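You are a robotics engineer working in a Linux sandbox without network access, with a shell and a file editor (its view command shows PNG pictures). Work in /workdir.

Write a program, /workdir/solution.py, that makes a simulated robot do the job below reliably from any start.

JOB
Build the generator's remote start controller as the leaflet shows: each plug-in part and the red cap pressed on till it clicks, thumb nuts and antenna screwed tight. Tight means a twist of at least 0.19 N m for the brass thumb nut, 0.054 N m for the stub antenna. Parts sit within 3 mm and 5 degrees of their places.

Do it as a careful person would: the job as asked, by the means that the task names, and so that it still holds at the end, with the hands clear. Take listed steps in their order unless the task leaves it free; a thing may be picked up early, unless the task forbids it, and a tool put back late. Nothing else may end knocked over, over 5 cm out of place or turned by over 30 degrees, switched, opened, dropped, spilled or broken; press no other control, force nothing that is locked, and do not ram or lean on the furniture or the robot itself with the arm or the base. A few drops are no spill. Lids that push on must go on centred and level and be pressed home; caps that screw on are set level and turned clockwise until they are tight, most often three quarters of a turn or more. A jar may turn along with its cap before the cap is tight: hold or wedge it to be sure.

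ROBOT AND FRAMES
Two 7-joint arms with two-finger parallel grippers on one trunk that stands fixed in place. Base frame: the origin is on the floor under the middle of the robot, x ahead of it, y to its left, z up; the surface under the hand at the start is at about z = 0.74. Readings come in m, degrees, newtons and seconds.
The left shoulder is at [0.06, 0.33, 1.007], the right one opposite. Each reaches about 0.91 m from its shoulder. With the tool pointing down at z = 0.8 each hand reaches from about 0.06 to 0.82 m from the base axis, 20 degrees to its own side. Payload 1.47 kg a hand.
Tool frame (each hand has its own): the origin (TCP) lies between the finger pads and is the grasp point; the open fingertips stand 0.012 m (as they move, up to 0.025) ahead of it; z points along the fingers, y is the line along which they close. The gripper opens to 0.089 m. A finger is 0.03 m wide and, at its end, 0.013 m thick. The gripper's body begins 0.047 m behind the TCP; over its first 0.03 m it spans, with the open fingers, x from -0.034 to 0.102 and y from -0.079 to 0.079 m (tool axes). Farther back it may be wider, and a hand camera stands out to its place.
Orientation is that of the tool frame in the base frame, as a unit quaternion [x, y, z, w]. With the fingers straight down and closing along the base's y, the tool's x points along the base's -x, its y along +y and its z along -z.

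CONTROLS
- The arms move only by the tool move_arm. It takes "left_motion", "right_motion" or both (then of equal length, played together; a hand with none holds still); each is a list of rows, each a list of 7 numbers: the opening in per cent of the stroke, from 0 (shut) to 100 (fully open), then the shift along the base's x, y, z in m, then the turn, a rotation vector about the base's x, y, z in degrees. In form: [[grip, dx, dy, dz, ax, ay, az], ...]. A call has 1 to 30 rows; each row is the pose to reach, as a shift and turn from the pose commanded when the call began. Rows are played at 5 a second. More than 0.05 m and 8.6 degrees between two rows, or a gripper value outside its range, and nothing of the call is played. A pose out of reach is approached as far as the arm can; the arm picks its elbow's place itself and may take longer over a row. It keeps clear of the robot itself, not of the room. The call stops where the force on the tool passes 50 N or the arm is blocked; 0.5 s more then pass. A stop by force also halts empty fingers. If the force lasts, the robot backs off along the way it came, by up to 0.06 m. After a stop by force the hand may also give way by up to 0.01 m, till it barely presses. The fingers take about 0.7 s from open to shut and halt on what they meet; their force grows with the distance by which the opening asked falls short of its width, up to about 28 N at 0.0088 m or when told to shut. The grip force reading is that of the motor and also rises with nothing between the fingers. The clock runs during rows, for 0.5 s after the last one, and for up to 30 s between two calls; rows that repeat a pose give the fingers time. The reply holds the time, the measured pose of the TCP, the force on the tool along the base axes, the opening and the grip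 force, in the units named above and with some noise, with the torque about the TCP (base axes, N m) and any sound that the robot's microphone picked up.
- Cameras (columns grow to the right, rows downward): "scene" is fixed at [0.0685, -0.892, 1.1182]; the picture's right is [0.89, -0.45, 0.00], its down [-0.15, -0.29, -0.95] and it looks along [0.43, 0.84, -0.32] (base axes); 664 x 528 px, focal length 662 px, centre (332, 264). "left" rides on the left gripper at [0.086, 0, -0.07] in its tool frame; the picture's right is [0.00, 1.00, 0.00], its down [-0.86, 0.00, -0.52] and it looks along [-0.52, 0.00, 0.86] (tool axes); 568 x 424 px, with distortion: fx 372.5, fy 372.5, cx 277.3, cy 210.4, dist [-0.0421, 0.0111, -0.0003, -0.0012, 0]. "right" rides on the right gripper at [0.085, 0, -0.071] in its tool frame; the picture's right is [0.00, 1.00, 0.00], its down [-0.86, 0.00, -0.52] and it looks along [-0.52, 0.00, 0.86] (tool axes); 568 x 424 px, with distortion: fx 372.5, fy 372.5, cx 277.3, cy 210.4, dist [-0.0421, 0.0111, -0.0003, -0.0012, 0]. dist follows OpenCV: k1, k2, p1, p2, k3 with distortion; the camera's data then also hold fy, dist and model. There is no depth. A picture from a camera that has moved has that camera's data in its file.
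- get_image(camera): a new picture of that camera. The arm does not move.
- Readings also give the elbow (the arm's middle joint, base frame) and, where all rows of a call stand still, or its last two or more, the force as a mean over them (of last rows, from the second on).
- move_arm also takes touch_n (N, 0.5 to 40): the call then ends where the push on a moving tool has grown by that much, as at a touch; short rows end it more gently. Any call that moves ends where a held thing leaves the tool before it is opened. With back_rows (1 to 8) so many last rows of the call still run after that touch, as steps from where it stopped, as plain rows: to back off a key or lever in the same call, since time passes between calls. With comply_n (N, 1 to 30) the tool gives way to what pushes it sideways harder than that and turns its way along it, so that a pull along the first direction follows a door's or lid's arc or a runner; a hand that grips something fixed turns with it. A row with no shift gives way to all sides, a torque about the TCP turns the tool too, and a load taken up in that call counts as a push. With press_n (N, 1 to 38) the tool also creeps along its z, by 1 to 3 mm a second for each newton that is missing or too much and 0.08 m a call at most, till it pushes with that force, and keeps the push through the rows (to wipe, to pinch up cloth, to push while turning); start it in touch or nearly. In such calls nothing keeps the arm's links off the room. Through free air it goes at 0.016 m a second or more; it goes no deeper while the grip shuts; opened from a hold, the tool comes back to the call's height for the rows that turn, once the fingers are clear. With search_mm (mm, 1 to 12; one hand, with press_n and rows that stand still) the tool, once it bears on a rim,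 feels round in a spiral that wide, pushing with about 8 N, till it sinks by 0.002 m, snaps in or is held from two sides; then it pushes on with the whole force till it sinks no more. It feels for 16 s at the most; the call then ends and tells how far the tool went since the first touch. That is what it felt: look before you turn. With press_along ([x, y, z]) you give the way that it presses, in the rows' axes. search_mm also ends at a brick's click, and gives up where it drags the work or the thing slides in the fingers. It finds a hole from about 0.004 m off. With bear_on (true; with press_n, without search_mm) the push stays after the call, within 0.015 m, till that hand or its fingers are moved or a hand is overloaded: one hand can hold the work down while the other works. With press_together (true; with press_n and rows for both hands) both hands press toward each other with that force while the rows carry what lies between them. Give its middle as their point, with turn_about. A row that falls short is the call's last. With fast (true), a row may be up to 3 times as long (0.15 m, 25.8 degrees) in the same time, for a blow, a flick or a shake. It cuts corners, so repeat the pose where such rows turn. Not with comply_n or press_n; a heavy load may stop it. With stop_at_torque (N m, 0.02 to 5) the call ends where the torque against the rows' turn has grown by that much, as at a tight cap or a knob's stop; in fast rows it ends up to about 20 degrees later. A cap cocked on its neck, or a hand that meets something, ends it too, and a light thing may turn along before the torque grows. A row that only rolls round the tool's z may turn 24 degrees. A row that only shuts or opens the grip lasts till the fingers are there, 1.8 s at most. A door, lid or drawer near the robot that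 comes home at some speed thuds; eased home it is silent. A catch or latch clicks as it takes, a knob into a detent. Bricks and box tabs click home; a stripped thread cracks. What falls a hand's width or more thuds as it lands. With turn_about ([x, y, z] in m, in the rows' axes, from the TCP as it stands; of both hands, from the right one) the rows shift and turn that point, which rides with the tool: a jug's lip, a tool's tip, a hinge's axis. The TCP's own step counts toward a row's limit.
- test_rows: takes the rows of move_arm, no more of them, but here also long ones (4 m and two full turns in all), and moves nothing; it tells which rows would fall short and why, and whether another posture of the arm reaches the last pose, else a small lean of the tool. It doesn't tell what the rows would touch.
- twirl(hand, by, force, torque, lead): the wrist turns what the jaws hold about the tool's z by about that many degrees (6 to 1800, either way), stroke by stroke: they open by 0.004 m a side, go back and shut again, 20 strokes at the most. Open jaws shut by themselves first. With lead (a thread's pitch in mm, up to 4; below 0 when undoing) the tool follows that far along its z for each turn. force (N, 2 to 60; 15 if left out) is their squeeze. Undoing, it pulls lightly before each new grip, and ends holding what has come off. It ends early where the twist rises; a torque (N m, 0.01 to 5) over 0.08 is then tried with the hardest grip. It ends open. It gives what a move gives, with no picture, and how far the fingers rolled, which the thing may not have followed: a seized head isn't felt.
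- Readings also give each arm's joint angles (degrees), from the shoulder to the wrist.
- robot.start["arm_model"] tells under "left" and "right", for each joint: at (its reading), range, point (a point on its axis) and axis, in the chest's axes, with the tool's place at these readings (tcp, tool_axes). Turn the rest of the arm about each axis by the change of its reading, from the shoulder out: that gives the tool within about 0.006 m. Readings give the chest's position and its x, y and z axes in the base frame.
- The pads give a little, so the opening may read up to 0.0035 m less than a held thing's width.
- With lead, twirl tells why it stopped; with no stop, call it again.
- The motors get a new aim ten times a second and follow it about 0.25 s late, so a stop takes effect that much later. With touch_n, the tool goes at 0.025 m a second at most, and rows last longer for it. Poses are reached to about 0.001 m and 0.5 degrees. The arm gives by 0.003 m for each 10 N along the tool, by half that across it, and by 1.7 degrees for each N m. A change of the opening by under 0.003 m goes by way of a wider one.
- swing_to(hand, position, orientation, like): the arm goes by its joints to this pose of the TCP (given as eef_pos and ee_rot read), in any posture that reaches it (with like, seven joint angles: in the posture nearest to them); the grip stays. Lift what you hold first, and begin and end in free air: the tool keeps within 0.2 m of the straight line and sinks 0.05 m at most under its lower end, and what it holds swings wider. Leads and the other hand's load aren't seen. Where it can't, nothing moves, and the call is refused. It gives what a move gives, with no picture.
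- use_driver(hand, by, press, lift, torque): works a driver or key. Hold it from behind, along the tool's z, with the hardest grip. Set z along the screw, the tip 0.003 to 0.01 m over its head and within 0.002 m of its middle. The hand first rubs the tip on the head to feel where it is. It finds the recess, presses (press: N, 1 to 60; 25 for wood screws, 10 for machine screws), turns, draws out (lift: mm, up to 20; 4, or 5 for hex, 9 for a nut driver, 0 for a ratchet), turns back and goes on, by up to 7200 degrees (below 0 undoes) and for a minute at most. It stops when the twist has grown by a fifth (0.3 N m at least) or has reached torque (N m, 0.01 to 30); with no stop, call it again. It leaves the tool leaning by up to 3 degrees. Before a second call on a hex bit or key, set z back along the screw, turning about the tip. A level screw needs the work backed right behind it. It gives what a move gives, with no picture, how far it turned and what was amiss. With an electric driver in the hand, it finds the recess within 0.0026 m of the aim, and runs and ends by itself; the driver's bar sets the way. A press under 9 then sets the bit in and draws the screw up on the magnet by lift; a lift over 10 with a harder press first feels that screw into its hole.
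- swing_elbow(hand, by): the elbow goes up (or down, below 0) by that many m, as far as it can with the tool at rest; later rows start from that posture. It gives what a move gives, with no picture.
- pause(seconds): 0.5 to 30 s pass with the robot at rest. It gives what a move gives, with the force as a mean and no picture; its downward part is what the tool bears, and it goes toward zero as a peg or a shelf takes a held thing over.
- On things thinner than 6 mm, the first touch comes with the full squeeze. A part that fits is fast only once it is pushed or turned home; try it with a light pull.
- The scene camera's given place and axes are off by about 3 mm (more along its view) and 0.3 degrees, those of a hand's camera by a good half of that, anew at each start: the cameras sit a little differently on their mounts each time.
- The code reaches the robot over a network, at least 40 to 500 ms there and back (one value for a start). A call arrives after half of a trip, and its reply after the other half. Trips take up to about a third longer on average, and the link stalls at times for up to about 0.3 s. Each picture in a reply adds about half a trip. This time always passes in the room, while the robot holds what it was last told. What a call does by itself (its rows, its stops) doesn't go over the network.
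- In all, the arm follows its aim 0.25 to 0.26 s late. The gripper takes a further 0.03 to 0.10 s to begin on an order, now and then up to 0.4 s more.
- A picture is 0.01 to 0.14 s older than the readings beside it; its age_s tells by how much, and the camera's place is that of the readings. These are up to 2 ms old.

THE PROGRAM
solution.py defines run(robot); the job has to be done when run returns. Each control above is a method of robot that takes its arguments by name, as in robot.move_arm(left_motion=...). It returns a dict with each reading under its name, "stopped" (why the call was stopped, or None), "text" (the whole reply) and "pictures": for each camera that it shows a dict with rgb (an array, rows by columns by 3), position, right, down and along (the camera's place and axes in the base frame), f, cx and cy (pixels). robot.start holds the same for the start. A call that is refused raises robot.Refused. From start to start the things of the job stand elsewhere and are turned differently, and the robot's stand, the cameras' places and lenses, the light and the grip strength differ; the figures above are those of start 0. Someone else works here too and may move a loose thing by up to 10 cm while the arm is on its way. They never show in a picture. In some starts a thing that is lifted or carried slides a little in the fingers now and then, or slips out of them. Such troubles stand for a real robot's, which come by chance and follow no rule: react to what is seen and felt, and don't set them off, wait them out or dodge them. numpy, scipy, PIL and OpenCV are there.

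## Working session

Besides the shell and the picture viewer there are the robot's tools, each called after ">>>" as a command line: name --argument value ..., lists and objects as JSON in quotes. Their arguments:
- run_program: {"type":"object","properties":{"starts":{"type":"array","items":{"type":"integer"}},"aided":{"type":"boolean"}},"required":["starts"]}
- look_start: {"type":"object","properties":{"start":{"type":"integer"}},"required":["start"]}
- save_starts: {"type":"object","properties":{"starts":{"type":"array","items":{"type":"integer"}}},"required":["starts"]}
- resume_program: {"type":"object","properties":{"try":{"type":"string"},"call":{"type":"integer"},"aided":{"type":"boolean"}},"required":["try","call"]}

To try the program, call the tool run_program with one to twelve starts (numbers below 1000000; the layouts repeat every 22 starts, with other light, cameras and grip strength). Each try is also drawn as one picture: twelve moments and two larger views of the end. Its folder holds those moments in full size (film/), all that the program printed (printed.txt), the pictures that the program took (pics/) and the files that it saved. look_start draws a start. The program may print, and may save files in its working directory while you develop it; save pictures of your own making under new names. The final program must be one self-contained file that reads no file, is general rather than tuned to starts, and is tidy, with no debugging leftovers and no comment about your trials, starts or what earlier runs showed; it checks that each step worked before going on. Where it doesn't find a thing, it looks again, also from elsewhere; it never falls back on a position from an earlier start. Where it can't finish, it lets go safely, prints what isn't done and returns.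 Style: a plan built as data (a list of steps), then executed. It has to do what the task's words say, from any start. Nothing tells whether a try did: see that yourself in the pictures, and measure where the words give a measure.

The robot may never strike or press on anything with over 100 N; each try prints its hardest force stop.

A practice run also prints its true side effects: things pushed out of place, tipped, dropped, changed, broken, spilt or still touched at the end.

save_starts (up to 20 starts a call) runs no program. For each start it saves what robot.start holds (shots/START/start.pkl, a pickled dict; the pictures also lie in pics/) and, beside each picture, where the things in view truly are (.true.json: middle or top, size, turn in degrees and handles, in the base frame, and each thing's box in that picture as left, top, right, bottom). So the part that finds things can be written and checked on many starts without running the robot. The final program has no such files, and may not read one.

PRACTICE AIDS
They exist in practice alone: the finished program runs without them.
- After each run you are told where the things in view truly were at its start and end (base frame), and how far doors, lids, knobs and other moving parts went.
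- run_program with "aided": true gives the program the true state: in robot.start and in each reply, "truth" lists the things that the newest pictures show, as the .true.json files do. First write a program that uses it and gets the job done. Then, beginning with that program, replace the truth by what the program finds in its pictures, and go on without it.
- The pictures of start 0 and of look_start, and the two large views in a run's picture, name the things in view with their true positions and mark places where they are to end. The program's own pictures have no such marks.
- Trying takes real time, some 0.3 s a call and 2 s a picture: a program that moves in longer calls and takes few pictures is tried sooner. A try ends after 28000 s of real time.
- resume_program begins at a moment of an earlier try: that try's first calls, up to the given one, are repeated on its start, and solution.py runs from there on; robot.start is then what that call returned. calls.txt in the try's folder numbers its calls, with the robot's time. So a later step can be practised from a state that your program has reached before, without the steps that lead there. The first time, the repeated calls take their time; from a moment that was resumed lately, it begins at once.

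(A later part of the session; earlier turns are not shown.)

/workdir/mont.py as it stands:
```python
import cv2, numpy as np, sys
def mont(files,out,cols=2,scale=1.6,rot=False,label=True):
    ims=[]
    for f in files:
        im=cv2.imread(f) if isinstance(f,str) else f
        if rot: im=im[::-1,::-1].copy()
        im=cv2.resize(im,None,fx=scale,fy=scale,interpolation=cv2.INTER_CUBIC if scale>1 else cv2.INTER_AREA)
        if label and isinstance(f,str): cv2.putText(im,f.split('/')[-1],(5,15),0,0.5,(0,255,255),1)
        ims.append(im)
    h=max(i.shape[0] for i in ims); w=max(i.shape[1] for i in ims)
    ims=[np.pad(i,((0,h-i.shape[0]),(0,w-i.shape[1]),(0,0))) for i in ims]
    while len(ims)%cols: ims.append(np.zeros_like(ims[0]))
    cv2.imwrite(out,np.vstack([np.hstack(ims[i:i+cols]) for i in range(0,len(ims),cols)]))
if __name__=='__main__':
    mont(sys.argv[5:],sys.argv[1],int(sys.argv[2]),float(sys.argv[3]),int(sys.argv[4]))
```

```bash
cd /workdir; cat src/c_models.py src/d_view.py
```

```text
# ---------------------------------------------------------------- the things of the job
# Each has x to the right and y away from the robot when it is in its place. A part's
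# origin is the middle of the face that it rests on there.

SIDES = (-1, 1)
CORNERS = list(itertools.product(SIDES, SIDES))
PLATE_TOP, POST_TOP, SOCKET_TOP, BOARD_TOP, COVER_TOP, EAR_TOP, TRAY_TOP = 18, 28, 16.2, 2.2, 70, 3.5, 20
BOARD_STUD, EAR_STUD = 87, 148
RELAY_X, RELAY_Y, FRONT_Y = (-66, -22, 22, 66), 46, -48
FUSE_X = {'yellow': -58, 'green': -33, 'red': 33, 'blue': 58}
BLOCK_X, BLOCK_POLES = {'green': -66, 'orange': -24}, {'green': 4, 'orange': 3}
MODULE_X = {'blue': 21, 'red': 66}
CAP_STEM, ANTENNA_STUD = (-75, -45), (80, 50)
TRAY_SLOTS = (-78, -26, 26, 78)


def base_shape():
    solids = [box('wood', 349, 199.4, 0, 12), box('grey', 230.3, 170.3, 12, PLATE_TOP), patch('yellow', 100.4, 12, 12, 0, -93.6),
              disc('metal', 4.8, POST_TOP, 35.4, -93, 62)]
    for a in SIDES:
        solids += [box('grey', 47.2, 31.2, 12, PLATE_TOP, a * 138.3), disc('metal', 4.8, PLATE_TOP, 35.2, a * EAR_STUD),
                   disc('grey', 12, PLATE_TOP, POST_TOP, a * BOARD_STUD), disc('metal', 5, POST_TOP, 43.1, a * BOARD_STUD),
                   patch('hole', 1.8, 147.8, PLATE_TOP + 0.3, a * 110.45), patch('hole', 207.6, 1.8, PLATE_TOP + 0.3, 0, a * 80.45)]
    for a, b in CORNERS:
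        solids += [disc('grey', 12, PLATE_TOP, POST_TOP, a * 93, b * 62), spot('metal', 5.8, PLATE_TOP, a * 40, b * 55)]
    return Shape(solids, 9)


def board_shape():
    top = SOCKET_TOP
    solids = [box('pcb', 199.8, 139.3, 0, BOARD_TOP), box('metal', 24, 26, BOARD_TOP, 30)]
    solids += [spot('any', 8, BOARD_TOP, x, y) for x, y in ((-BOARD_STUD, 0), (BOARD_STUD, 0), (-93, 62))]
    for x in RELAY_X:
        solids += [box('cream', 27.5, 29.8, BOARD_TOP, top, x, RELAY_Y)]
        solids += [patch('hole', 5.6, 2.2, top, x + a * 5.6, RELAY_Y + b * 7) for a, b in CORNERS]
    for colour, x in FUSE_X.items():
        solids += [box('black', 13.2, 31, BOARD_TOP, top, x)]
        for b in SIDES:
            solids += [box(colour, 13.2, 1.7, BOARD_TOP, top, x, b * 16.35), patch('hole', 2.3, 9, top, x, b * 8)]
    for colour, x in BLOCK_X.items():
        width = 7.6 * BLOCK_POLES[colour]
        solids += [box(colour, width + 7.7, 17.8, BOARD_TOP, top, x, FRONT_Y), patch('hole', width - 3, 9.2, top, x, FRONT_Y)]
    for x in MODULE_X.values():
        solids += [box('black', 39.7, 27.7, BOARD_TOP, top, x, FRONT_Y),
                   patch('hole', 25.7, 2.9, top, x, FRONT_Y + 8), patch('hole', 15.6, 2.9, top, x, FRONT_Y - 8)]
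    return Shape(solids, 6)


def cover_shape():
    top = COVER_TOP
    solids = [box('clear', 228, 168, 0, top), box('grey', 68.3, 16.1, top, 89.3),
              disc('yellow', 42, top, 74.9, *CAP_STEM), disc('black', 7.7, 74.9, 84.4, *CAP_STEM),
              disc('brass', 13, top, 72.8, *ANTENNA_STUD), disc('brass', 5, 72.8, 81.1, *ANTENNA_STUD)]
    for a in SIDES:
        solids += [box('grey', 228, 2, 0, 6, 0, a * 83), box('grey', 2, 164, 0, 6, a * 113),
                   box('grey', 47.8, 30, 0, EAR_TOP, a * 137.9), spot('hole', 8, EAR_TOP, a * EAR_STUD)]
    return Shape(solids, 6)


def tray_shape():
    solids = [box('wood', 220, 220, 2, TRAY_TOP)]
    for x in TRAY_SLOTS:
        solids += [patch('slot', 17.3, 16.9, TRAY_TOP, x, 75), patch('slot', 2.7, 25.8, TRAY_TOP, x)]
    for x, width, depth in ((-80, 28.1, 9.3), (-28, 20.3, 9.3), (23, 25.6, 19.1), (80, 25.6, 19.1)):
        solids += [patch('slot', width, depth, TRAY_TOP, x, -75)]
    return Shape(solids, 10)


def peg_board_shape():
    pegs = [(x, -30) for x in (-84, -28, 28, 84)] + [(-50, 30), (50, 30)]
    return Shape([box('wood', 220, 120, 1, 18)] + [disc('wood', 4.5, 18, 26, *p) for p in pegs], 10)


def leaflet_shape():
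    return Shape([box('paper', 424, 210, 0, 264, 0, 105, top=(424, 4, 0, 160))], 24)


def relay_shape():
    return Shape([box('black', 21, 27.3, 3.3, 31.9), box('cream', 21.8, 28, 0, 3.3), patch('black', 19, 25, -0.05),
                  patch('print', 16, 14, 31.9)] + [box('metal', 4.6, 1, -8, 0, a * 5.5, b * 7) for a, b in CORNERS], 4)


def fuse_shape(colour):
    return Shape([box(colour, 6.6, 28.5, 0, 18.2), box(colour, 8.6, 29.1, 18.2, 21.6)]
                 + [box('metal', 0.8, 8, -11.1, 0, 0, b * 8) for b in SIDES], 3.5)


def block_shape(colour):
    poles = BLOCK_POLES[colour]
    solids = [box(colour, 7.6 * poles - 0.4, 14.7, 0, 17.8), box(colour, 7.6 * poles - 4.6, 7.3, -8, 0)]
    for x in 7.6 * (np.arange(poles) - (poles - 1) / 2):
        solids += [disc('metal', 4.8, 17.8, 18.7, x, 2.1, top=3.8), box('hole', 4.8, 0.05, 5, 12, x, -7.375)]
    return Shape(solids, 3.5)


def module_shape(colour):
    on_top = {'blue': [box('metal', 18.4, 17.8, 9.7, 13.6, -5.2)],
              'red': [box('black', 12, 16, 9.7, 13.6, -8), disc('cream', 9.8, 9.7, 13.5, 9)]}
    return Shape([box('black', 30, 22.8, 0, 7.9), box(colour, 35.9, 26, 7.9, 9.7), box('metal', 24, 1.2, -7.3, 0, 0, 8),
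                  box('metal', 14, 1.2, -7.3, 0, 0, -8)] + on_top[colour], 3.5)


def nut_shape():
    return Shape([disc('brass', 13.6, 0, 4.7), disc('brass', 24.6, 4.7, 13.4), disc('brass', 24.6, 13.4, 14.4, top=23.4),
                  spot('hole', 6.5, 14.4), spot('hole', 6.5, -0.05)], 3.5)


def cap_shape():
    return Shape([disc('red', 20, 0, 12), disc('red', 37.6, 12, 19.6), disc('red', 37.6, 19.6, 24.2, top=18), spot('hole', 8, -0.05)], 4.5)


def antenna_shape():
    return Shape([disc('black', 14, 0, 22), disc('black', 14, 22, 27.5, top=9.7), disc('black', 9.7, 27.5, 85, top=8.2)], 4)


def fingertip(gap):
    """How far the fingertips stand ahead of the TCP at an opening."""
    return (math.sqrt(55 ** 2 - (gap / MM / 2 - 8.9) ** 2) - 30) * MM


@functools.cache
def fingers_shape(gap_mm):
    tip, solids = fingertip(gap_mm * MM) / MM, []
    for b in SIDES:
        y = gap_mm / 2
        solids += [box('black', 31, 7, tip - 38, tip, 0, b * (y + 3.5)), box('black', 15, 6, tip - 38, tip - 3, 0, b * (y + 10))]
    return Shape(solids, 4)


def knuckles(gap_mm):
    tip, y = fingertip(gap_mm * MM) / MM, gap_mm / 2
    return [box('black', 30, 32, tip - 70, tip - 33, 0, b * (y + 16), top=(30, 15, 0, b * (y + 7.5))) for b in SIDES]


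@functools.cache
def palm_shape(gap_mm):
    """The gripper behind its fingers, with the camera and the wrist."""
    solids = [box('grey', 76, 96, -155, -45, top=(65, 104, -1.5, 0)), disc('grey', 78, -270, -155), box('black', 16, 176, -86, -40),
              box('black', 26, 38, -120, -80, -44), box('black', 38, 28, -97, -64, 93), box('black', 40, 12, -120, -88, 55)]
    return Shape(solids + knuckles(gap_mm), 11)


@functools.cache
def palm_outline(gap_mm):
    """Points on the front of the gripper's body, about 10 mm apart."""
    points = palm_shape(10 * math.ceil(gap_mm / 10)).outside
    points = points[points[:, 2] > -0.13]
    return points[np.unique(np.round(points / (14 * MM)), axis=0, return_index=True)[1]]


@functools.cache
def gripper_outline(gap_mm):
    return np.vstack([fingers_shape(gap_mm).outside[::4], palm_shape(10 * math.ceil(gap_mm / 10)).outside[::2]])

# ---------------------------------------------------------------- pictures

class Camera:
    """A hand camera: the correction to its stated place, and its colour cast."""

    def __init__(self):
        self.fix = np.eye(4)
        self.balance = np.ones(3)
        self.materials = self.room = self.rays = None


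class View:
    """A picture, with the gripper that stands in it."""

    def __init__(self, picture, camera, gripper=None):
        self.rgb, self.camera = np.ascontiguousarray(picture['rgb']), camera
        axes = np.array([picture['right'], picture['down'], picture['along']], float).T
        self.stated = pose(Rotation.from_matrix(axes).as_matrix(), picture['position'])
        self.f = np.array([picture['f'], picture.get('fy', picture['f'])], np.float32)
        self.centre = np.array([picture['cx'], picture['cy']], np.float32)
        self.dist = [float(d) for d in picture.get('dist', [0] * 5)]
        self.size = np.array(self.rgb.shape[1::-1])
        self.gripper = gripper or Hull([])

    @property
    def place(self):
        return self.stated @ self.camera.fix

    @property
    def eye(self):
        return self.place[:3, 3]

    def bins(self):
        return colour_bins(cv2.GaussianBlur(self.rgb.astype(np.float32), (3, 3), 0.6))

    def open(self):
        """The pixels that show the room rather than the gripper."""
        covered = np.zeros(self.rgb.shape[:2], np.uint8)
        for solid, T in self.gripper.placed:
            self.paint(covered, apply(T, solid.corners))
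        return np.pad(cv2.dilate(covered, np.ones((13, 13), np.uint8))[1:-1, 1:-1] == 0, 1)

    def paint(self, mask, corners):
        """Fills the outline of a convex solid in a mask."""
        local = apply(inv(self.place), corners)
        if local[:, 2].min() > 0.01:
            cv2.fillConvexPoly(mask, cv2.convexHull(np.round(self.pixels(local)).astype(np.int32)), 1)

    def depths(self, placed):
        """How far along the camera's axis each pixel meets one of the placed solids."""
        if self.camera.rays is None:
            grid = (np.stack(np.meshgrid(*map(np.arange, self.size)), -1) - self.centre) / self.f
            flat = cv2.undistortPoints(grid.reshape(-1, 1, 2), np.eye(3), np.array(self.dist)).reshape(grid.shape)
            self.camera.rays = np.dstack([flat, np.ones(grid.shape[:2])]).astype(np.float32)
        depths, to_camera = np.full(self.rgb.shape[:2], 9, np.float32), inv(self.place)
        for solid, T in placed:
            T = to_camera @ T
            uv = self.pixels(apply(T, solid.corners))
            (u0, v0), (u1, v1) = np.clip([uv.min(0), uv.max(0) + 2], 0, self.size).astype(int)
            normals = solid.normals @ T[:3, :3].T
            slopes = np.einsum('nk,vuk->nvu', normals.astype(np.float32), self.camera.rays[v0:v1, u0:u1]) + np.float32(1e-9)
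            meets = np.float32(solid.offsets + normals @ T[:3, 3])[:, None, None] / slopes
            enters, leaves = np.where(slopes < 0, meets, 0).max(0), np.where(slopes > 0, meets, 9).min(0)
            np.minimum(depths[v0:v1, u0:u1], np.where(enters < leaves, enters, 9), out=depths[v0:v1, u0:u1])
        return depths

    def edge_field(self):
        """The picture's edges, thinned: their strength in the direction of twice their angle."""
        image = cv2.GaussianBlur(self.rgb.astype(np.float32), None, 0.7)
        x, y = (cv2.Sobel(image, -1, *order, scale=1 / 8) for order in ((1, 0), (0, 1)))
        field = np.dstack([np.sum(x * x - y * y, 2), np.sum(2 * x * y, 2)])
        power, angle = np.linalg.norm(field, axis=2), np.arctan2(field[..., 1], field[..., 0]) / 2
        uv, across = np.stack(np.meshgrid(*map(np.arange, self.size)), -1), np.dstack([np.cos(angle), np.sin(angle)])
        ridge = (power >= sample(power, uv + across)) & (power > sample(power, uv - across))
        return field * (ridge / (power + np.float32(6 ** 2)))[..., None]

    def pixels(self, local):
        """Pixels of points given in the camera's frame."""
        z = np.maximum(local[..., 2], 1e-3)
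        x, y = local[..., 0] / z, local[..., 1] / z
        k1, k2, p1, p2, k3 = self.dist
        r = np.minimum(x * x + y * y, 1.5)
        radial = 1 + r * (k1 + r * (k2 + r * k3)) + 2 * (p1 * y + p2 * x)
        return np.stack([x * radial + p2 * r, y * radial + p1 * r], -1) * self.f + self.centre

    def project(self, points):
        return self.pixels(apply(inv(self.place), points))

    def inside(self, uv, border=3):
        return np.all((uv >= border) & (uv < self.size - border), -1)

    def shows(self, points, others=None, border=3):
        """Whether each point is in the picture and hidden by neither the gripper nor the other things."""
        local = apply(inv(self.place), points)
        keep = self.inside(self.pixels(local), border) & (local[:, 2] > 0.03)
        keep[keep] = ~self.gripper.hides(points[keep], self.eye)
        if others:
            keep[keep] = ~others.hides(points[keep], self.eye, margin=-0.4 * MM)
        return keep


def sample(image, uv, border=0):
    """An image's values at pixels (rows x columns x 2)."""
    return cv2.remap(image, uv.astype(np.float32), None, cv2.INTER_LINEAR, borderValue=border)


def edge_matches(shape, T, view, reach, others=None):
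    """Pairs the shape's visible edge points with the picture's edges within `reach` pixels."""
    place = view.place
    seen = shape.edges_seen(apply(inv(T), view.eye))
    seen = seen[view.shows(apply(T, shape.edges.points[seen]), others, reach + 3)]
    if len(seen) < 3:
        return None
    to_camera = inv(place) @ T
    local = apply(to_camera, shape.edges.points[seen])
    uv = view.pixels(local)
    along = view.pixels(local + shape.edges.spans[seen] @ to_camera[:3, :3].T) - uv
    length = np.linalg.norm(along, axis=1)
    along = unit(along)
    across = along[:, ::-1] * (1, -1)
    lighter = view.pixels(local + MM * shape.edges.lighter_side[seen] @ to_camera[:3, :3].T) - uv
    lighter = np.sign(np.sum(lighter * across, 1))[:, None]
    steps = np.arange(-2 * reach - 2, 2 * reach + 3) / 2
    lines = uv[:, None] + steps[:, None] * across[:, None]
    side = (along * np.minimum(length / 3, 1.5)[:, None])[:, None]
    colours = sum(sample(view.rgb, lines + k * side).astype(np.float32) for k in (-1, 0, 1)) / 3
    change = colours[:, 2:] - colours[:, :-2]
    slope = np.where(lighter == 0, np.linalg.norm(change, axis=2), np.maximum(lighter * change.sum(2), 0) / 1.7)
    slope = cv2.GaussianBlur(slope, (3, 1), 0.7)
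    left, mid, right = slope[:, :-2], slope[:, 1:-1], slope[:, 2:]
    merit = mid ** np.where(lighter == 0, 0.5, 1) * np.exp(-0.5 * (steps[2:-2] / (0.7 * reach)) ** 2)
    merit *= (mid >= left) & (mid > right)
    best = np.arange(len(uv)), merit.argmax(1)
    curve = np.minimum(left[best] - 2 * mid[best] + right[best], -1e-6)
    miss = steps[2:-2][best[1]] + 0.25 * np.clip((left[best] - right[best]) / curve, -1, 1)
    strength = np.where(merit[best] > 0, mid[best] ** 2 / (mid[best] ** 2 + 10.0 ** 2), 0)
    pull = np.c_[across, -np.sum(across * local[:, :2], 1) / local[:, 2]] * (view.f[0] / local[:, 2:])
    weight = strength * np.minimum(length, 4) / (1 + (miss / (0.3 * reach)) ** 2) ** 2
    return SimpleNamespace(points=apply(place, local), local=local, pull=pull, miss=miss, strength=strength,
                           length=length, weight=weight, dark=lighter[:, 0] != 0)


def pose_columns(match, view, origin):
    """How a shift and a turn about `origin` move the matched points across their edges."""
    pull = match.pull @ view.place[:3, :3].T
    return np.hstack([pull, np.cross(match.points - origin, pull)])


FREE = np.array([10 * MM] * 3 + [0.5] * 3)
NEAR = np.array([1 * MM] * 3 + [0.05] * 3)
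LEVEL = np.array([10 * MM, 10 * MM, 1e-6, 1e-6, 1e-6, 0.5])
RESTING = np.array([2 * MM, 2 * MM, 0.2 * MM, 1e-3, 1e-3, 0.1])


def fit_edges(shape, T, views, reaches=(4, 3, 2, 2), others=None, sigma=FREE, anchor=None, axes=np.eye(3)):
    """The pose at which the shape's edges lie on those of the pictures.

    `sigma` (three shifts and three turns, along `axes`) holds it near `anchor`, or else near its first pose."""
    centre = shift(*shape.middle)
    anchor = (T if anchor is None else anchor) @ centre
    frame = np.kron(np.eye(2), axes)
    stiffness = frame @ np.diag(1 / np.asarray(sigma) ** 2) @ frame.T
    for reach in reaches:
        H, g = stiffness, stiffness @ step_between(T @ centre, anchor)
        for view in views:
            match = edge_matches(shape, T, view, reach, others)
            if match:
                J = pose_columns(match, view, apply(T, shape.middle))
                H, g = H + J.T @ (J * match.weight[:, None]), g + J.T @ (match.weight * match.miss)
        T = nudge(T @ centre, np.linalg.solve(H, g)) @ inv(centre)
    return T


def edge_support(shape, T, views, others=None):
    """The length of the shape's edges, in mm, that the pictures confirm, and that they should show."""
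    found = total = 0.0
    for view in views:
        match = edge_matches(shape, T, view, 2, others)
        if match:
            lengths = match.length * match.local[:, 2] / view.f[0] / MM
            found += np.sum(lengths * match.strength * np.exp(-0.5 * (match.miss / 0.8) ** 2))
            total += lengths.sum()
    return found, total


def calibrate(shape, T, views, reaches=(10, 9, 8, 7, 6, 5, 4, 3, 3, 2, 2, 2)):
    """Fits the cameras' corrections together with the pose of a level thing, which it returns."""
    cameras = list(dict.fromkeys(view.camera for view in views))
    first = T
    for reach in reaches:
        stiffness = 1 / np.r_[0.02, 0.02, 1e-6, 1e-6, 1e-6, 0.2, ([0.0015] * 3 + [0.002] * 3) * len(cameras)] ** 2
        H = np.diag(stiffness)
        g = stiffness * np.concatenate([step_between(T, first)] + [step_between(c.fix, np.eye(4)) for c in cameras])
        for view in views:
            match = edge_matches(shape, T, view, reach)
            if match:
                slots = np.r_[0:6, 6 * cameras.index(view.camera) + np.arange(6, 12)]
                J = np.hstack([pose_columns(match, view, T[:3, 3]), -match.pull, -np.cross(match.local, match.pull)])
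                weight = match.weight * np.where(match.dark, 1, 0.05 if reach > 3 else 0.5)
                H[np.ix_(slots, slots)] += J.T @ (J * weight[:, None])
                g[slots] += J.T @ (weight * match.miss)
        steps = np.linalg.solve(H, g).reshape(-1, 6)
        T = nudge(T, steps[0])
        for camera, step in zip(cameras, steps[1:]):
            camera.fix = camera.fix @ nudge(np.eye(4), step)
    return T
```

```bash
cd /workdir; cat x_dev.py x_all.py; cat hl.sh lg.sh st.sh; cat sim.py
```

```text
# ======================= development harness
import time,json,os,pickle,traceback
cv2.setNumThreads(1)
LOG=open('log.txt','w')
T0=time.time()
def log(*a):
    print(*a,file=LOG,flush=True)
np.set_printoptions(precision=4,suppress=True,linewidth=200)
START=int(os.getcwd().split('start')[-1].split('_')[0]) if 'start' in os.getcwd() else 0
KINDS={k.name:k for k in [BOARD,COVER,RELAY,NUT,CAP,ANTENNA,*FUSES.values(),*BLOCKS.values(),*MODULES.values()]}
class Spy:
    """logs every call"""
    def __init__(s,robot):
        s.robot=robot; s.Refused=robot.Refused; s.start=robot.start; s.n=0; s.truths=[]; s.truth=robot.start.get('truth'); s.pics=[]; s.last=robot.start
    def __getattr__(s,name):
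        f=getattr(s.robot,name)
        def g(**kw):
            s.n+=1
            h=kw.get('hand') or kw.get('camera') or ('left' if 'left_motion' in kw else 'right')
            if h=='scene': h='right'
            try: r=f(**kw)
            except s.Refused as e:
                log(s.n,name,'REFUSED',e); raise
            if name!='get_image': s.last=r
            extra=[l for l in r['text'].split('\n') if l.strip() and not l.startswith(('left_','right_','chest','time_s','left j','right j'))]
            opts={k:(np.round(v,3).tolist() if not isinstance(v,(str,bool)) else v) for k,v in kw.items() if 'motion' not in k and k not in('hand','camera','position','orientation','like')}
            rows=kw.get(h+'_motion')
            if rows: opts['n']=len(rows); opts['to']=[round(rows[-1][0])]+np.round(np.array(rows[-1][1:])*[1e3,1e3,1e3,1,1,1],1).tolist()
            if name=='get_image':
                log(s.n,'pic',h[0])
                s.pics.append((s.n,h,s.last[h+'_finger_gap']))
                if r.get('truth') is not None: s.truth=r['truth']; s.truths.append((s.n,r['truth']))
            else:
                log(s.n,name[:5],h[0],r['time_s'],opts or '','p',(np.array(r[h+'_eef_pos'])*1e3).round(1).tolist(),'F',list(r[h+'_contact_force']),'T',list(r[h+'_torque']),'g',round(r[h+'_finger_gap']*1e3,1),r[h+'_grasp_force'],*[e.replace('the commanded pose now lies on the row\'s line, as far along as the tool got','').replace('the force on the tool changed by as much as was asked','TOUCH') for e in extra])
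            return r
        return g
def saved_truth():
    th={}
    for c in ['scene','left','right']:
        for t in json.load(open(f'/workdir/shots/{START%22}/pics/000_{c}.true.json'))['things']: th[(t['name'],tuple(t['centre']))]=t
    return list(th.values())
def rough_world(st):
    """things from the saved truth, upright guesses"""
    for t in saved_truth():
        k=KINDS[t['name']]
        R=rot(Z,t['yaw'])@rot(Y,t['tilt'])
        st.things.append(Thing(k,pose(R,t['centre'])@shift(*-k.shape.middle)))
    cover=[t for t in st.things if t.kind is COVER][0]
    c=cover.centre
    base=Thing(BASE,pose(rot(Z,-90),(c[0]-0.235,c[1],0.74)))
    st.things+=[base,Thing(LEAFLET,pose(rot(Z,-90),(c[0]+0.10,c[1],0.74))),Thing(TRAY,base.T@shift(0.32,0.01))]
    return base
BYNAME={k.name:k for k in [BASE,TRAY,PEG_BOARD,LEAFLET,BOARD,COVER,*PARTS]}
def mm(T): return (step_between(np.eye(4),T)*np.r_[[1000]*3,[57.3]*3]).round(2).tolist()
def save(S,spy,tag):
    st=dict(n=spy.n,table=S.table,things=[(t.name,t.T,t.fitted) for t in S.things],start=spy.first,
            arms=[(a.camera.fix,a.camera.balance,a.camera.room,a.mount,a.opening,S.things.index(a.load) if a.load else None,a.hold) for a in S.arms])
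    pickle.dump(st,open(f'/workdir/states/{START}_{tag}.pkl','wb')); log('SAVED',tag,'call',spy.n)
def restore(robot,tag,cls):
    st=pickle.load(open(f'/workdir/states/{START}_{tag}.pkl','rb'))
    spy=Spy(robot); now=spy.start; spy.start=spy.first=st['start']; S=cls(spy); spy.n=st['n']
    S.table=st['table']; S.things=[]
    for n,T,f in st['things']: S.things.append(Thing(BYNAME[n],T)); S.things[-1].fitted=S.things[-1].sure=f
    r=robot.pause(seconds=0.5); spy.n+=1; spy.last=r
    for a,(fix,bal,room,mount,op,load,hold) in zip(S.arms,st['arms']):
        a.camera.fix,a.camera.balance,a.camera.room,a.mount,a.opening,a.hold=fix,bal,room,mount,op,hold
        a.camera.materials=material_densities(bal); a.load=None if load is None else S.things[load]; a.read(r)
    return spy,S
def known_world(robot,cls):
    spy=Spy(robot); spy.first=robot.start; S=cls(spy); C=pickle.load(open('/workdir/cal.pkl','rb'))[START]
    S.table=0.74
    S.things=[Thing(BYNAME[n],T) for n,T in C['things']+pickle.load(open('/workdir/parts.pkl','rb'))[START]]
    for a in S.arms:
        a.camera.fix,a.camera.balance=C[a.name][1:]
        learn_colours(a.camera,[View(robot.start['pictures'][a.name],a.camera)])
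    return spy,S
def seat(kind,k=0):
    if kind is RELAY: return shift(RELAY_X[k]*MM,RELAY_Y*MM,SOCKET_TOP*MM)
    for D,Xs,y in ((FUSES,FUSE_X,0),(BLOCKS,BLOCK_X,FRONT_Y),(MODULES,MODULE_X,FRONT_Y)):
        for c,kk in D.items():
            if kk is kind: return shift(Xs[c]*MM,y*MM,SOCKET_TOP*MM)
def shot(view,things,tag,scale=2):
    im=cv2.resize(view.rgb[...,::-1],None,fx=scale,fy=scale,interpolation=cv2.INTER_CUBIC)
    for k,t in enumerate(things):
        s,T=t.shape,t.T
        seen=s.edges_seen(apply(inv(T),view.eye)); P=s.edges.points[seen]; d=s.edges.spans[seen]*0.25
        ok=view.shows(apply(T,P))
        a=(view.project(apply(T,P-d))+0.5)*scale-0.5; b=(view.project(apply(T,P+d))+0.5)*scale-0.5
        for p,q in zip(a[ok],b[ok]): cv2.line(im,tuple((p*16).astype(int)),tuple((q*16).astype(int)),(255,255,0) if k==0 else (255,0,255),1,cv2.LINE_AA,4)
    c=((view.project(things[0].centre)+0.5)*scale).astype(int); h=150 if not things[0].kind.large else 2000
    cv2.imwrite(f'o_{tag}.jpg',im[max(c[1]-h,0):max(c[1]+h,10),max(c[0]-h,0):max(c[0]+h,10)][::-1,::-1] if 0<c[0]<1100 and 0<c[1]<840 else im)
def vs_truth(spy,thing):
    c=[t for t in spy.truth or () if t['name']==thing.name]
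    if not c: return ''
    t=min(c,key=lambda t:np.linalg.norm(t['centre']-thing.centre))
    return f"TRUTH d {((thing.centre-t['centre'])*1e3).round(1).tolist()} tilt {tilt_of(thing.T):.0f}/{t['tilt']} yaw {yaw_of(thing.T):.0f}/{t['yaw']:.0f}"
def pack(v,S):
    return dict(png=cv2.imencode('.png',v.rgb)[1],stated=v.stated,f=v.f,centre=v.centre,dist=v.dist,cam=int(v.camera is S.right.camera),gripper=[(s.__dict__,T) for s,T in v.gripper.placed])
class Dev(Job):
    """the job with logs and overlays"""
    def n(s): return s.left.robot.n
    def vs(s,thing): return vs_truth(s.left.robot,thing)
    def inspect(s,thing):
        T=thing.T; t0=time.process_time()
        s.seen=None
        try: Job.inspect(s,thing)
        finally:
          if s.seen:
            sup=s.support(thing,thing.T,s.seen) if thing.kind.large else assess(thing.shape,thing.T,[Evidence(v,s.lying(thing)) for v in s.seen]).support
            log('INSPECT',thing.name,'at',(thing.centre*1e3).round().tolist(),'tilt',round(float(tilt_of(thing.T)),1),'moved',round(float(distance(T,thing.T))*1e3,1),'support',round(float(sup),2),'cpu',round(time.process_time()-t0),s.vs(thing))
            for k,v in enumerate(s.seen): shot(v,[thing],f'{s.n():03d}_insp{k}')
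            s.dump('insp',thing,T,s.seen)
    def close_views(s,arm,thing):
        s.seen=Job.close_views(s,arm,thing); return s.seen
    def slide(s,thing,grip):
        d=step_between(thing.T@shift(*thing.shape.middle),grip.goal@shift(*thing.shape.middle))
        log('SLIDE',thing.name,grip.arm.name,'tilt',round(180-float(tilt_of(grip.start@grip.pose))),'firm',round(grip.firmness,2),'slack',grip.slack,'width',grip.width,'by',(d*np.r_[[1e3]*3,[57.3]*3]).round().tolist())
        Job.slide(s,thing,grip)
    def travel(s,arm,target,joints):
        try: Job.travel(s,arm,target,joints)
        except Trouble as e: log('TRAVEL',e,arm.name,mm(target),joints.round().tolist(),arm.joints.round().tolist()); raise
    def take(s,thing,grip):
        log('TAKE',thing.name,grip.arm.name,'tilt',round(180-float(tilt_of(grip.start@grip.pose))),round(180-float(tilt_of(grip.goal@grip.pose))),'firm',round(grip.firmness,2),'slack',grip.slack,'width',grip.width,'goal',mm(grip.goal)[:3],round(float(tilt_of(grip.goal))))
        Job.take(s,thing,grip)
    def still_there(s,thing,view):
        ok=Job.still_there(s,thing,view)
        if not ok: s.dump('there',thing,thing.T,[view]); shot(view,[thing],f'{s.n():03d}_there')
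        if not thing.kind.large:
            f=assess(thing.shape,thing.T,[Evidence(view,s.lying(thing))]); log('THERE',ok,round(float(f.area)),round(float(f.odds),1),round(float(f.support),2),s.vs(thing))
        else: log('THERE',ok,round(s.support(thing,thing.T,[view]),2),s.vs(thing))
        return ok
    def rise(s,thing,seat,views):
        r=Job.rise(s,thing,seat,views); t=Thing(thing.kind,shift(z=r or 0)@seat)
        f=assess(t.shape,t.T,[Evidence(view,s.lying(thing)) for view in views]); log('RISE',r if r is None else round(r*1e3,1),len(views),round(float(f.area)),round(float(f.odds),1),round(float(f.support),2),s.vs(t))
        shot(views[0],[t],f'{s.n():03d}_rise'); s.dump('rise',thing,seat,views); return r
    def dump(s,tag,thing,T,views,**more):
        pickle.dump(dict(name=thing.name,T=T,views=[pack(v,s) for v in views],things=[(t.name,t.T,t.fitted) for t in s.lying(thing)],truth=s.left.robot.truth,
            cams=[(a.camera.fix,a.camera.balance) for a in s.arms],**more),open(f'd_{s.n():04d}_{tag}.pkl','wb'))
    def longest_roll(s,placed,tips):
        r=Job.longest_roll(s,placed,tips); log('ROLL',round(yaw_of(r[0])),r[1]); return r
    def twist(s,*a,**k):
        r=Job.twist(s,*a,**k); log('TWIST',r); return r
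    def push(s,arm,thing):
        log('PUSH'); Job.push(s,arm,thing)
    def measure_hold(s,arm):
        h=arm.hold; pic=arm.picture; views=[]
        arm.picture=lambda:(views.append(pic()),views[-1])[1]
        try: Job.measure_hold(s,arm)
        finally: del arm.picture
        t=arm.load; s.dump('hold',t,arm.tool@h,views,tool=arm.tool,source=arm.source); f=assess(t.shape,t.T,[Evidence(views[0],s.lying(),True)])
        log('HOLD',(step_between(h@shift(*t.shape.middle),arm.hold@shift(*t.shape.middle))*np.r_[[1000]*3,[57.3]*3]).round(1).tolist(),round(float(f.area)),round(float(f.odds),1),round(float(f.support),2),s.vs(t)); shot(views[0],[t],f'{s.n():03d}_hold')
    def height(s,arm,goal):
        h=Job.height(s,arm,goal); log('HEIGHT',round(h*1e3,1),'off',((arm.load.T[:2,3]-goal[:2,3])*1e3).round(1)); return h
    def release(s,arm,slack):
        log('RELEASE',arm.load.name,mm(arm.tool@arm.hold)); Job.release(s,arm,slack)
    def recover(s,trouble):
        log('RECOVER',trouble); Job.recover(s,trouble)
def do_steps(S,spy,steps):
    for k in steps:
        step=PLAN[k]; log('=== STEP',k,step.kind.name,'cpu',round(time.process_time()))
        try: S.carry_out(step)
        except Trouble as e: log('GAVE UP',e); print('GAVE UP',k,e); S.recover(None)
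        save(S,spy,f's{k}')
    S.finish()
def guarded(f):
    def run(robot):
        try: f(robot)
        except Exception: log(traceback.format_exc()); print(traceback.format_exc()[-600:])
    return run
@guarded
def run(robot):
    spy=Spy(robot); spy.first=robot.start; S=Dev(spy); S.TRIES=7; bad=[]
    S.survey(); log('SURVEYED',spy.last['time_s'],'cpu',round(time.process_time()),'missing',[k.name for k in S.missing()]); save(S,spy,'s-1')
    for t in S.things: log('THING',t.name,(t.centre*1e3).round().tolist(),round(float(tilt_of(t.T))))
    for k,step in enumerate(PLAN):
        if k not in json.load(open('/workdir/steps.json')).get(str(START),range(20)): continue
        log('=== STEP',k,step.kind.name,'cpu',round(time.process_time()))
        try: S.carry_out(step); save(S,spy,f's{k}')
        except Trouble as e:
            log('GAVE UP',e); bad.append(k)
            try: S.recover(None)
            except Trouble as e: log('RECOVER FAILED',e)
            if k in (0,15) or len(bad)>3: break
    print('ALL DONE' if not bad else f'GAVE UP {bad}')
    S.finish()
#!/bin/bash
# hl.sh RUN STEP [width]: only the high-level lines of a step, with call numbers
awk -v k=$2 '$1 ~ /^[0-9]+$/ {n=$1} /^=== STEP/{on=($3==k)} on && ($1 !~ /^[0-9]+$/ || /stopped|heard|REFUSED/) {if ($1 ~ /^[0-9]+$/) {s=$0; sub(/.* p \[/,"p [",s); print $1,$2,s} else print n": "$0}' runs/$1/log.txt | sed -E "s/; the commanded pose is now the measured one//; s/'//g; s/, / /g; s/stopped in row ([0-9]+) \((left|right) hand\)/STOP\1/; s/the (left|right) tool went since the first touch/went/; s/-?0\.0 /0 /g; s/brass thumb //; s/ blade//; s/ T \[[^]]*\]//" | cut -c1-${3:-170}
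#!/bin/bash
# lg.sh RUN FROM TO : short log lines
awk -v a=$2 -v b=$3 '$1 ~ /^[0-9]+$/ {n=$1} n>=a && n<=b' runs/$1/log.txt | grep -vE "^[0-9]+ pic" | sed -E "s/'stop_at_torque'/sat/; s/; the commanded pose is now the measured one//; s/'press_along': \[0, 0, -1\], //; s/move_ /mv /; s/'//g; s/, / /g; s/stopped in row ([0-9]+) \((left|right) hand\)/STOP\1/; s/the (left|right) tool went since the first touch/went/; s/it sank and bears again or is held from two sides/sank/; s/-?0\.0 /0 /g" | cut -c1-${4:-215}
#!/bin/bash
# st.sh RUN STEP [width]: short log of a step
awk -v k=$2 '/^=== STEP/{on=($3==k)} on' runs/$1/log.txt | grep -vE "^[0-9]+ pic" | sed -E "s/'stop_at_torque'/sat/; s/; the commanded pose is now the measured one//; s/'press_along': \[0, 0, -1\], //; s/move_ /mv /; s/'//g; s/, / /g; s/stopped in row ([0-9]+) \((left|right) hand\)/STOP\1/; s/the (left|right) tool went since the first touch/went/; s/it sank and bears again or is held from two sides/sank/; s/-?0\.0 /0 /g; s/the torque grew by the amount asked/TORQ/; s/fingers rolled/rolled/; s/stopped: the twist at the wrist rose to the torque asked for/ROSE/; s/brass thumb //" | cut -c1-${3:-170}
"""planner-only simulation: python3 sim.py LAYOUT[:seed] ..."""
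from dev import *
import traceback
class SimArm(Arm):
    between=0
    def call(s,*a,**k): raise RuntimeError
    def play(s,steps,openings=None,**o):
        steps=np.asarray(steps,float); T=nudge(s.tool,steps[-1]); q,ok=s.kinematics.inverse(T[None],s.joints,rounds=25)
        s.stopped=None; s.tool,s.joints=T,q[0]
        if not ok[0] and distance(s.kinematics.forward(q)[0][0],T)>3*MM: s.notes.append('SHORT')
        s.gap=max(s.opening,s.between if s.opening==0 else 0)
    def swing(s,target,joints): s.tool,s.joints,s.stopped=target,joints,None
    def picture(s): return 1
class Sim(Job):
    TRIES=4
    def inspect(s,thing): s.close_views(s.nearest_arm(thing.centre),thing)
    def still_there(s,*a): return True
    def measure_hold(s,arm): s.check_load(arm)
    def take(s,thing,grip):
        grip.arm.between=grip.width
        s.notes.append(f"{thing.name.split()[-1][:3]}{tilt_of(thing.T):.0f}:{grip.arm.name[0]}{180-tilt_of(grip.start@grip.pose):.0f}/{180-tilt_of(grip.goal@grip.pose):.0f} w{grip.width*1e3:.0f} f{grip.firmness:.1f} s{grip.slack*1e3:.0f}")
        s.count+=1; Job.take(s,thing,grip)
    def slide(s,thing,grip):
        grip.arm.between=grip.width; d=step_between(thing.T@shift(*thing.shape.middle),grip.goal@shift(*thing.shape.middle))
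        s.notes.append(f"SLIDE {grip.arm.name[0]}{180-tilt_of(grip.start@grip.pose):.0f} w{grip.width*1e3:.0f} F{grip.firmness:.1f} s{grip.slack*1e3:.0f} by {d[0]*1e3:.0f},{d[1]*1e3:.0f},{d[5]*57.3:.0f}"); Job.slide(s,thing,grip)
    def travel(s,*a):
        try: Job.travel(s,*a)
        except Trouble as e: s.notes.append('TRAVEL:'+str(e)[-12:]+str([x.tool[:3,3].round(2).tolist() for x in s.arms])); raise
    def put_down(s,arm,goal):
        thing=arm.load; Job.put_down(s,arm,goal); k=thing.kind
        down=-goal[2,:3]; rests=[r@sy for r in k.rests for sy in k.symmetries]; r=max(rests,key=lambda r:-r[2,:3]@down)
        R=align(goal[:3,:3]@-r[2,:3],-Z)@goal[:3,:3]; c=apply(goal,k.shape.middle)
        thing.T=shift(c[0],c[1],float(s.terrain(thing).height(c)))@laid_down(k,pose(R)); s.notes.append(f"->({c[0]:.2f},{c[1]:.2f})")
    def start(s,step,grip,depth,force):
        goal=s.aim(step,grip); arm=grip.arm; arm.move(goal@inv(arm.hold)); arm.clicked=True; s.check_load(arm)
        return SimpleNamespace(thing=arm.load,arm=arm,goal=goal,width=arm.gap,turned=1e4,doubtful=False)
    def check_place(s,step,placed): placed.thing.T=placed.goal
    def run_down(s,placed,thread,tool,span): s.notes.append(f'span{span} j{placed.arm.joints[6]:.0f}'); return True
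    def recover(s,t):
        for a in s.arms: a.load=None
SimArm.twirl=lambda s,*a,**k:(720,False)
import dev; dev.Arm=SimArm
CAL,PARTS_=pickle.load(open('cal.pkl','rb')),pickle.load(open('parts.pkl','rb'))
def world(st,seed):
    r=FakeRobot(); r.start=pickle.load(open(f'shots/{st}/start.pkl','rb')); S=Sim(r)
    S.things=[Thing(BYNAME[n],T) for n,T in CAL[st]['things']+PARTS_[st]]
    rng=np.random.default_rng(seed or 0); base=S.the(BASE).centre
    for k in S.missing():
        S.things.append(Thing(k,shift(-1,0,0)))
    for t in S.things:
        if t.kind.large or not (t.centre[0]<0 or seed and rng.random()<0.5 and t.kind is not ANTENNA): continue
        while True:
            p=np.array([base[0]+rng.uniform(-0.13,0.26),base[1]+rng.uniform(-0.5,0.5),0.74]); rests=[r for r in t.kind.rests if t.kind.footing(-r[2,:3])>1.5*MM or t.kind.round and tilt_of(r)<100 and t.kind is not CAP]
            T=shift(*p)@laid_down(t.kind,turn(Z,rng.uniform(0,360))@rests[rng.integers(len(rests))])
            if S.terrain(t).height(apply(T,t.shape.outside),3).max()<0.7405: t.T=T; break
    return S
for a in sys.argv[1:]:
    st,_,seed=a.partition(':'); S=world(int(st),int(seed or 0)); t0=time.process_time(); S.count=0; lines=[]
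    for k,step in enumerate(PLAN):
        S.notes=S.left.notes=S.right.notes=[]; n=S.count
        import io; buf=io.StringIO()
        try:
            with contextlib.redirect_stdout(buf): S.carry_out(step)
        except Trouble as e: S.notes.append('GAVEUP'); S.recover(None)
        except Exception: print(k,traceback.format_exc()[-420:]); sys.exit()
        tr=buf.getvalue().strip().split('\n')
        weak=any(float(x)<0.55 for x in re.findall(r' f(-?[\d.]+)',' '.join(S.notes)))
        if tr[0] or S.count-n>3 or weak or re.search('SHORT|SLIDE|TRAVEL',' '.join(S.notes)) or os.environ.get('V'): lines.append(f"  {k}: {' '.join(S.notes)[:520]} {set(x.split(': ')[-1] for x in tr if x) or ''}")
    print(a,'base',S.the(BASE).centre[:2].round(2),'takes',S.count,'cpu',round(time.process_time()-t0)); print('\n'.join(lines),flush=True)
import resource; print('maxrss',resource.getrusage(0).ru_maxrss//1024)
```

```bash
cd /workdir; cat t38.py; echo ------; cat t37.py; echo ------; cat dev.py; cat steps.json; ls runs | tail -20
```

```text
import re,glob,collections,numpy as np
S=collections.defaultdict(list)
for f in sorted(glob.glob('runs/02[2-9]_start*/log.txt')):
    ev=None;n=0
    for l in open(f):
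        w=l.split()
        if w and w[0].isdigit(): n=int(w[0])
        if l.startswith('TAKE'): ev=dict(k=' '.join(w[1:4]),t=re.search(r'tilt (\d+ \d+)',l)[1],s='',n=n,click=False,searches=0,run=f[14:17],far=0)
        if not ev: continue
        if l.startswith('HEIGHT'): ev['s']+=' H'+w[1]+re.sub(r'\s+',',',l[l.index('['):].strip()).replace('[,','[')
        m=re.search(r'first touch: \[(.*?)\]',l)
        if m and 'search_mm' in l:
            d=np.array(eval(m[1]))*1e3; ev['s']+=f" S({d[0]:.1f},{d[1]:.1f},{d[2]:.1f})"+('ok' if 'sank' in l else ''); ev['searches']+=1; ev['far']=max(ev['far'],np.hypot(*d[:2]))
        elif 'press_n' in l: ev['s']+=' P'+re.search(r"press_n': (\d+)",l)[1]+'F'+str(round(float(np.hypot(*eval(re.search(r'F (\[.*?\])',l)[1])[:2]))))
        if 'heard' in l and 'snap' in l: ev['click']=True; ev['s']+=' CLICK'
        if l.startswith(('RELEASE','RECOVER')) and ev['s']:
            k=[x for x in('fuse','relay','block','module','cap','nut','antenna','board','cover') if x in ev['k']][0]
            S[k].append(ev); ev['s']+=' '+w[0][:3]; ev=None
for k,E in S.items():
    print('==',k,len(E),'searched',sum(e['searches']>0 for e in E),'twice',sum(e['searches']>1 for e in E),'noclick',sum(not e['click'] for e in E), 'far',np.percentile([e['far'] for e in E if e['searches']] or [0],[50,90,100]).round(1))
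    for e in E:
        if e['searches']>1 or (k in('fuse','relay','block','module','cap') and not e['click']): print(e['run'],e['n'],e['t'],e['s'][:190])
------
import pickle,numpy as np
R=[r for p in ('fuse','bloc','modu','rela','cap|') for r in pickle.load(open(f'/tmp/res_{p}.pkl','rb'))]
E,E2=np.array([r[1] for r in R]),np.array([r[2] for r in R]); g=np.array([r[7]-r[8] for r in R]); tt=np.array([r[3] for r in R]); tf=np.array([r[4] for r in R]); drop=np.array([r[11] for r in R])
for lo,hi in ((-1,0.03),(0.03,0.08),(0.08,0.13),(0.13,0.19),(0.19,0.26),(0.26,1)):
    m=(g>=lo)&(g<hi); d=(E2-E)[m,:2]; w=-(E[m,:2]*d).sum()/(d*d).sum()
    wt=(tt[m]*tf[m]).sum()/(tf[m]**2).sum()
    print(lo,hi,m.sum(),'w',round(w,2),'wt<=',round(wt,2),[round(float(np.sqrt(((E[m,:2]+x*d)**2).sum(1).mean())),2) for x in (0,w,1)])
w=np.clip(g/0.3,0.3,0.9)[:,None]
for name,X in (('prior',E),('fit',E2),('half',(E+E2)/2),('blend',E+w*(E2-E))):
    n=np.linalg.norm(X[:,:2],axis=1); print(name,np.percentile(n,[50,90,97,99,100]).round(2))
for name,z in (('prior',E[:,2]),('fit',E2[:,2]),('drop',E[:,2]-drop),('half',(E[:,2]+E2[:,2])/2),('fit+',np.minimum(E2[:,2]+0.7,E[:,2]))): print(name,z.mean().round(2),np.percentile(np.abs(z),[50,90,97,99,100]).round(2))
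------
import json,glob,pickle,time,sys,os
os.environ['OMP_NUM_THREADS']=os.environ['OPENBLAS_NUM_THREADS']='1'
for _f in sorted(glob.glob('/workdir/src/[a-y]_*.py')): exec(compile(open(_f).read(),_f,'exec'))
cv2.setNumThreads(1)
from mont import mont
np.set_printoptions(precision=3,suppress=True,linewidth=170)
MOUNT0=pose(np.array([[0,1,0],[-0.8563,0,-0.5166],[-0.5166,0,0.8563]]).T,(0.086,0,-0.07))
def load_view(f,cam,gap=89):
    p=json.load(open(f[:-4]+'.json')); p['rgb']=cv2.imread(f)[...,::-1]
    v=View(p,cam); v.name=f
    if 'scene' not in f:
        T=v.stated@inv(MOUNT0); v.gripper=Hull([(s,T) for s in fingers_shape(round(gap)).solids+knuckles(gap)])
    return v
def load_run(d,start=False):
    cams={h:Camera() for h in('left','right')}
    return [load_view(f,cams[f[:-4].split('_')[-1]]) for f in sorted(glob.glob(d+'/pics/*.png')) if 'scene' not in f and (start or '/000_' not in f)],cams
def truth(st):
    th={}
    for c in ['scene','left','right']:
        for t in json.load(open(f'/workdir/shots/{st%22}/pics/000_{c}.true.json'))['things']: th[(t['name'],tuple(t['centre']))]=t
    return list(th.values())
def showfix(c): return step_between(np.eye(4),c.fix)*np.r_[[1000]*3,[57.3]*3]
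def ortho(view,T,xr,yr,z=0,res=0.25,grid=10):
    xs=np.arange(xr[0],xr[1],res); ys=np.arange(yr[1],yr[0],-res)
    P=np.stack(np.broadcast_arrays(xs[None],ys[:,None],z),-1)*MM
    uv=view.project(apply(T,P.reshape(-1,3))).reshape(len(ys),len(xs),2)
    im=cv2.remap(view.rgb,uv.astype(np.float32),None,cv2.INTER_CUBIC)[...,::-1].copy()
    if grid:
        for x in range(int(np.ceil(xr[0]/grid))*grid,xr[1],grid):
            u=int((x-xr[0])/res)
            for y in range(int(np.ceil(yr[0]/grid))*grid,yr[1],grid):
                cv2.drawMarker(im,(u,int((yr[1]-y)/res)),(255,0,255),cv2.MARKER_CROSS,4)
                if x==0: cv2.putText(im,str(y),(2,int((yr[1]-y)/res)+4),0,0.35,(0,255,255))
            cv2.putText(im,str(x),(u-8,10),0,0.35,(0,255,255))
    return im
def overlay(view,items,scale=3,half=None,centre=None,gamma=0.8):
    im=view.rgb[...,::-1]; o=np.zeros(2)
    if half:
        c=view.project(apply(items[0][1],items[0][0].middle) if centre is None else centre); o=np.round(c-half)
        im=cv2.warpAffine(np.ascontiguousarray(im),np.array([[1,0,-o[0]],[0,1,-o[1]]]),(2*half,2*half))
    im=cv2.resize(im,None,fx=scale,fy=scale,interpolation=cv2.INTER_CUBIC)
    im=(255*(im/255.)**gamma).astype('uint8')
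    for k,(s,T) in enumerate(items):
        seen=s.edges_seen(apply(inv(T),view.eye))
        P=s.edges.points[seen]; d=s.edges.spans[seen]*0.3
        ok=apply(inv(view.place)@T,P)[:,2]>0.02
        a=(view.project(apply(T,P-d))-o+0.5)*scale-0.5; b=(view.project(apply(T,P+d))-o+0.5)*scale-0.5
        for p,q in zip(a[ok],b[ok]):
            if np.abs(p).max()<5000 and np.abs(q).max()<5000: cv2.line(im,tuple((p*16).astype(int)),tuple((q*16).astype(int)),(255,255,0) if k==0 else (255,0,255),1,cv2.LINE_AA,4)
    return np.ascontiguousarray(im[::-1,::-1])
def sdir(st): return (glob.glob(f'/workdir/runs/009_start{st}')+glob.glob(f'/workdir/runs/010_start{st}'))[0]
def survey(st):
    d=sdir(st); cams={h:Camera() for h in('left','right')}
    V={h:[load_view(f,cams[h]) for f in sorted(glob.glob(d+f'/pics/*{h}.png'))] for h in cams}
    data=pickle.load(open(d+'/data.pkl','rb'))
    th={(t['name'],tuple(t['centre'])):t for n,ts in data['truths'] for t in ts}
    for t in truth(st): th[(t['name'],tuple(t['centre']))]=t
    return V,cams,list(th.values())
BYNAME={k.name:k for k in [BASE,TRAY,PEG_BOARD,LEAFLET,BOARD,COVER,*PARTS]}
def scene(st):
    C=pickle.load(open('/workdir/cal.pkl','rb'))
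    V,cams,th=survey(st)
    for h in cams: cams[h].fix,cams[h].balance=C[st][h][1:]; learn_colours(cams[h],V[h])
    things=[Thing(BYNAME[n],T) for n,T in C[st]['things']]
    return V,cams,th,things
def load_dump(f):
    d=pickle.load(open(f,'rb')); cams=[]
    for fix,bal in d['cams']:
        c=Camera(); c.fix,c.balance=fix,bal; cams.append(c)
    views=[]
    for p in d['views']:
        S=p['stated']; rgb=cv2.imdecode(p['png'],1)
        pic=dict(rgb=rgb,position=S[:3,3],right=S[:3,0],down=S[:3,1],along=S[:3,2],f=np.ravel(p['f'])[0],fy=np.ravel(p['f'])[-1],cx=p['centre'][0],cy=p['centre'][1],dist=p['dist'])
        sol=[]
        for dd,T in p['gripper']:
            s=Solid.__new__(Solid); s.__dict__.update(dd); sol.append((s,T))
        views.append(View(pic,cams[p['cam']],Hull(sol)))
    d['views']=views; d['cams']=cams
    th=[]
    for n,T,fit in d['things']: t=Thing(BYNAME[n],T); t.fitted=t.sure=fit; th.append(t)
    d['things']=th; d['kind']=BYNAME[d['name']]
    for c in cams:
        vs=[v for v in views if v.camera is c]
        if vs: learn_colours(c,vs)
    return d
class FakeRobot:
    class Refused(Exception): pass
def load_state(start,tag,cls=None):
    st=pickle.load(open(f'/workdir/states/{start}_{tag}.pkl','rb')); r=FakeRobot(); r.start=st['start']; S=(cls or Job)(r)
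    for n,T,f in st['things']: S.things.append(Thing(BYNAME[n],T)); S.things[-1].fitted=S.things[-1].sure=f
    return S
def load_survey(run,start):
    st=pickle.load(open(f'/workdir/states/{start}_s-1.pkl','rb')); S=load_state(start,'s-1'); cams={}
    for a,(fix,bal,room,*_) in zip(S.arms,st['arms']):
        a.camera.fix,a.camera.balance,a.camera.room=fix,bal,room; a.camera.materials=material_densities(bal); cams[a.name]=a.camera
    fs=[f for f in sorted(glob.glob(f'/workdir/runs/{run}/pics/*.png')) if 'scene' not in f and int(os.path.basename(f).split('_')[0])<=st['n']]
    return S,[load_view(f,cams[f[:-4].split('_')[-1]]) for f in fs]
{}
025_start143
025_start144
025_start145
026_start140
027_start146
027_start147
027_start148
027_start149
027_start150
027_start151
028_start149
029_start168
029_start169
029_start170
029_start171
029_start172
029_start173
029_start174
029_start175
029_start183
```

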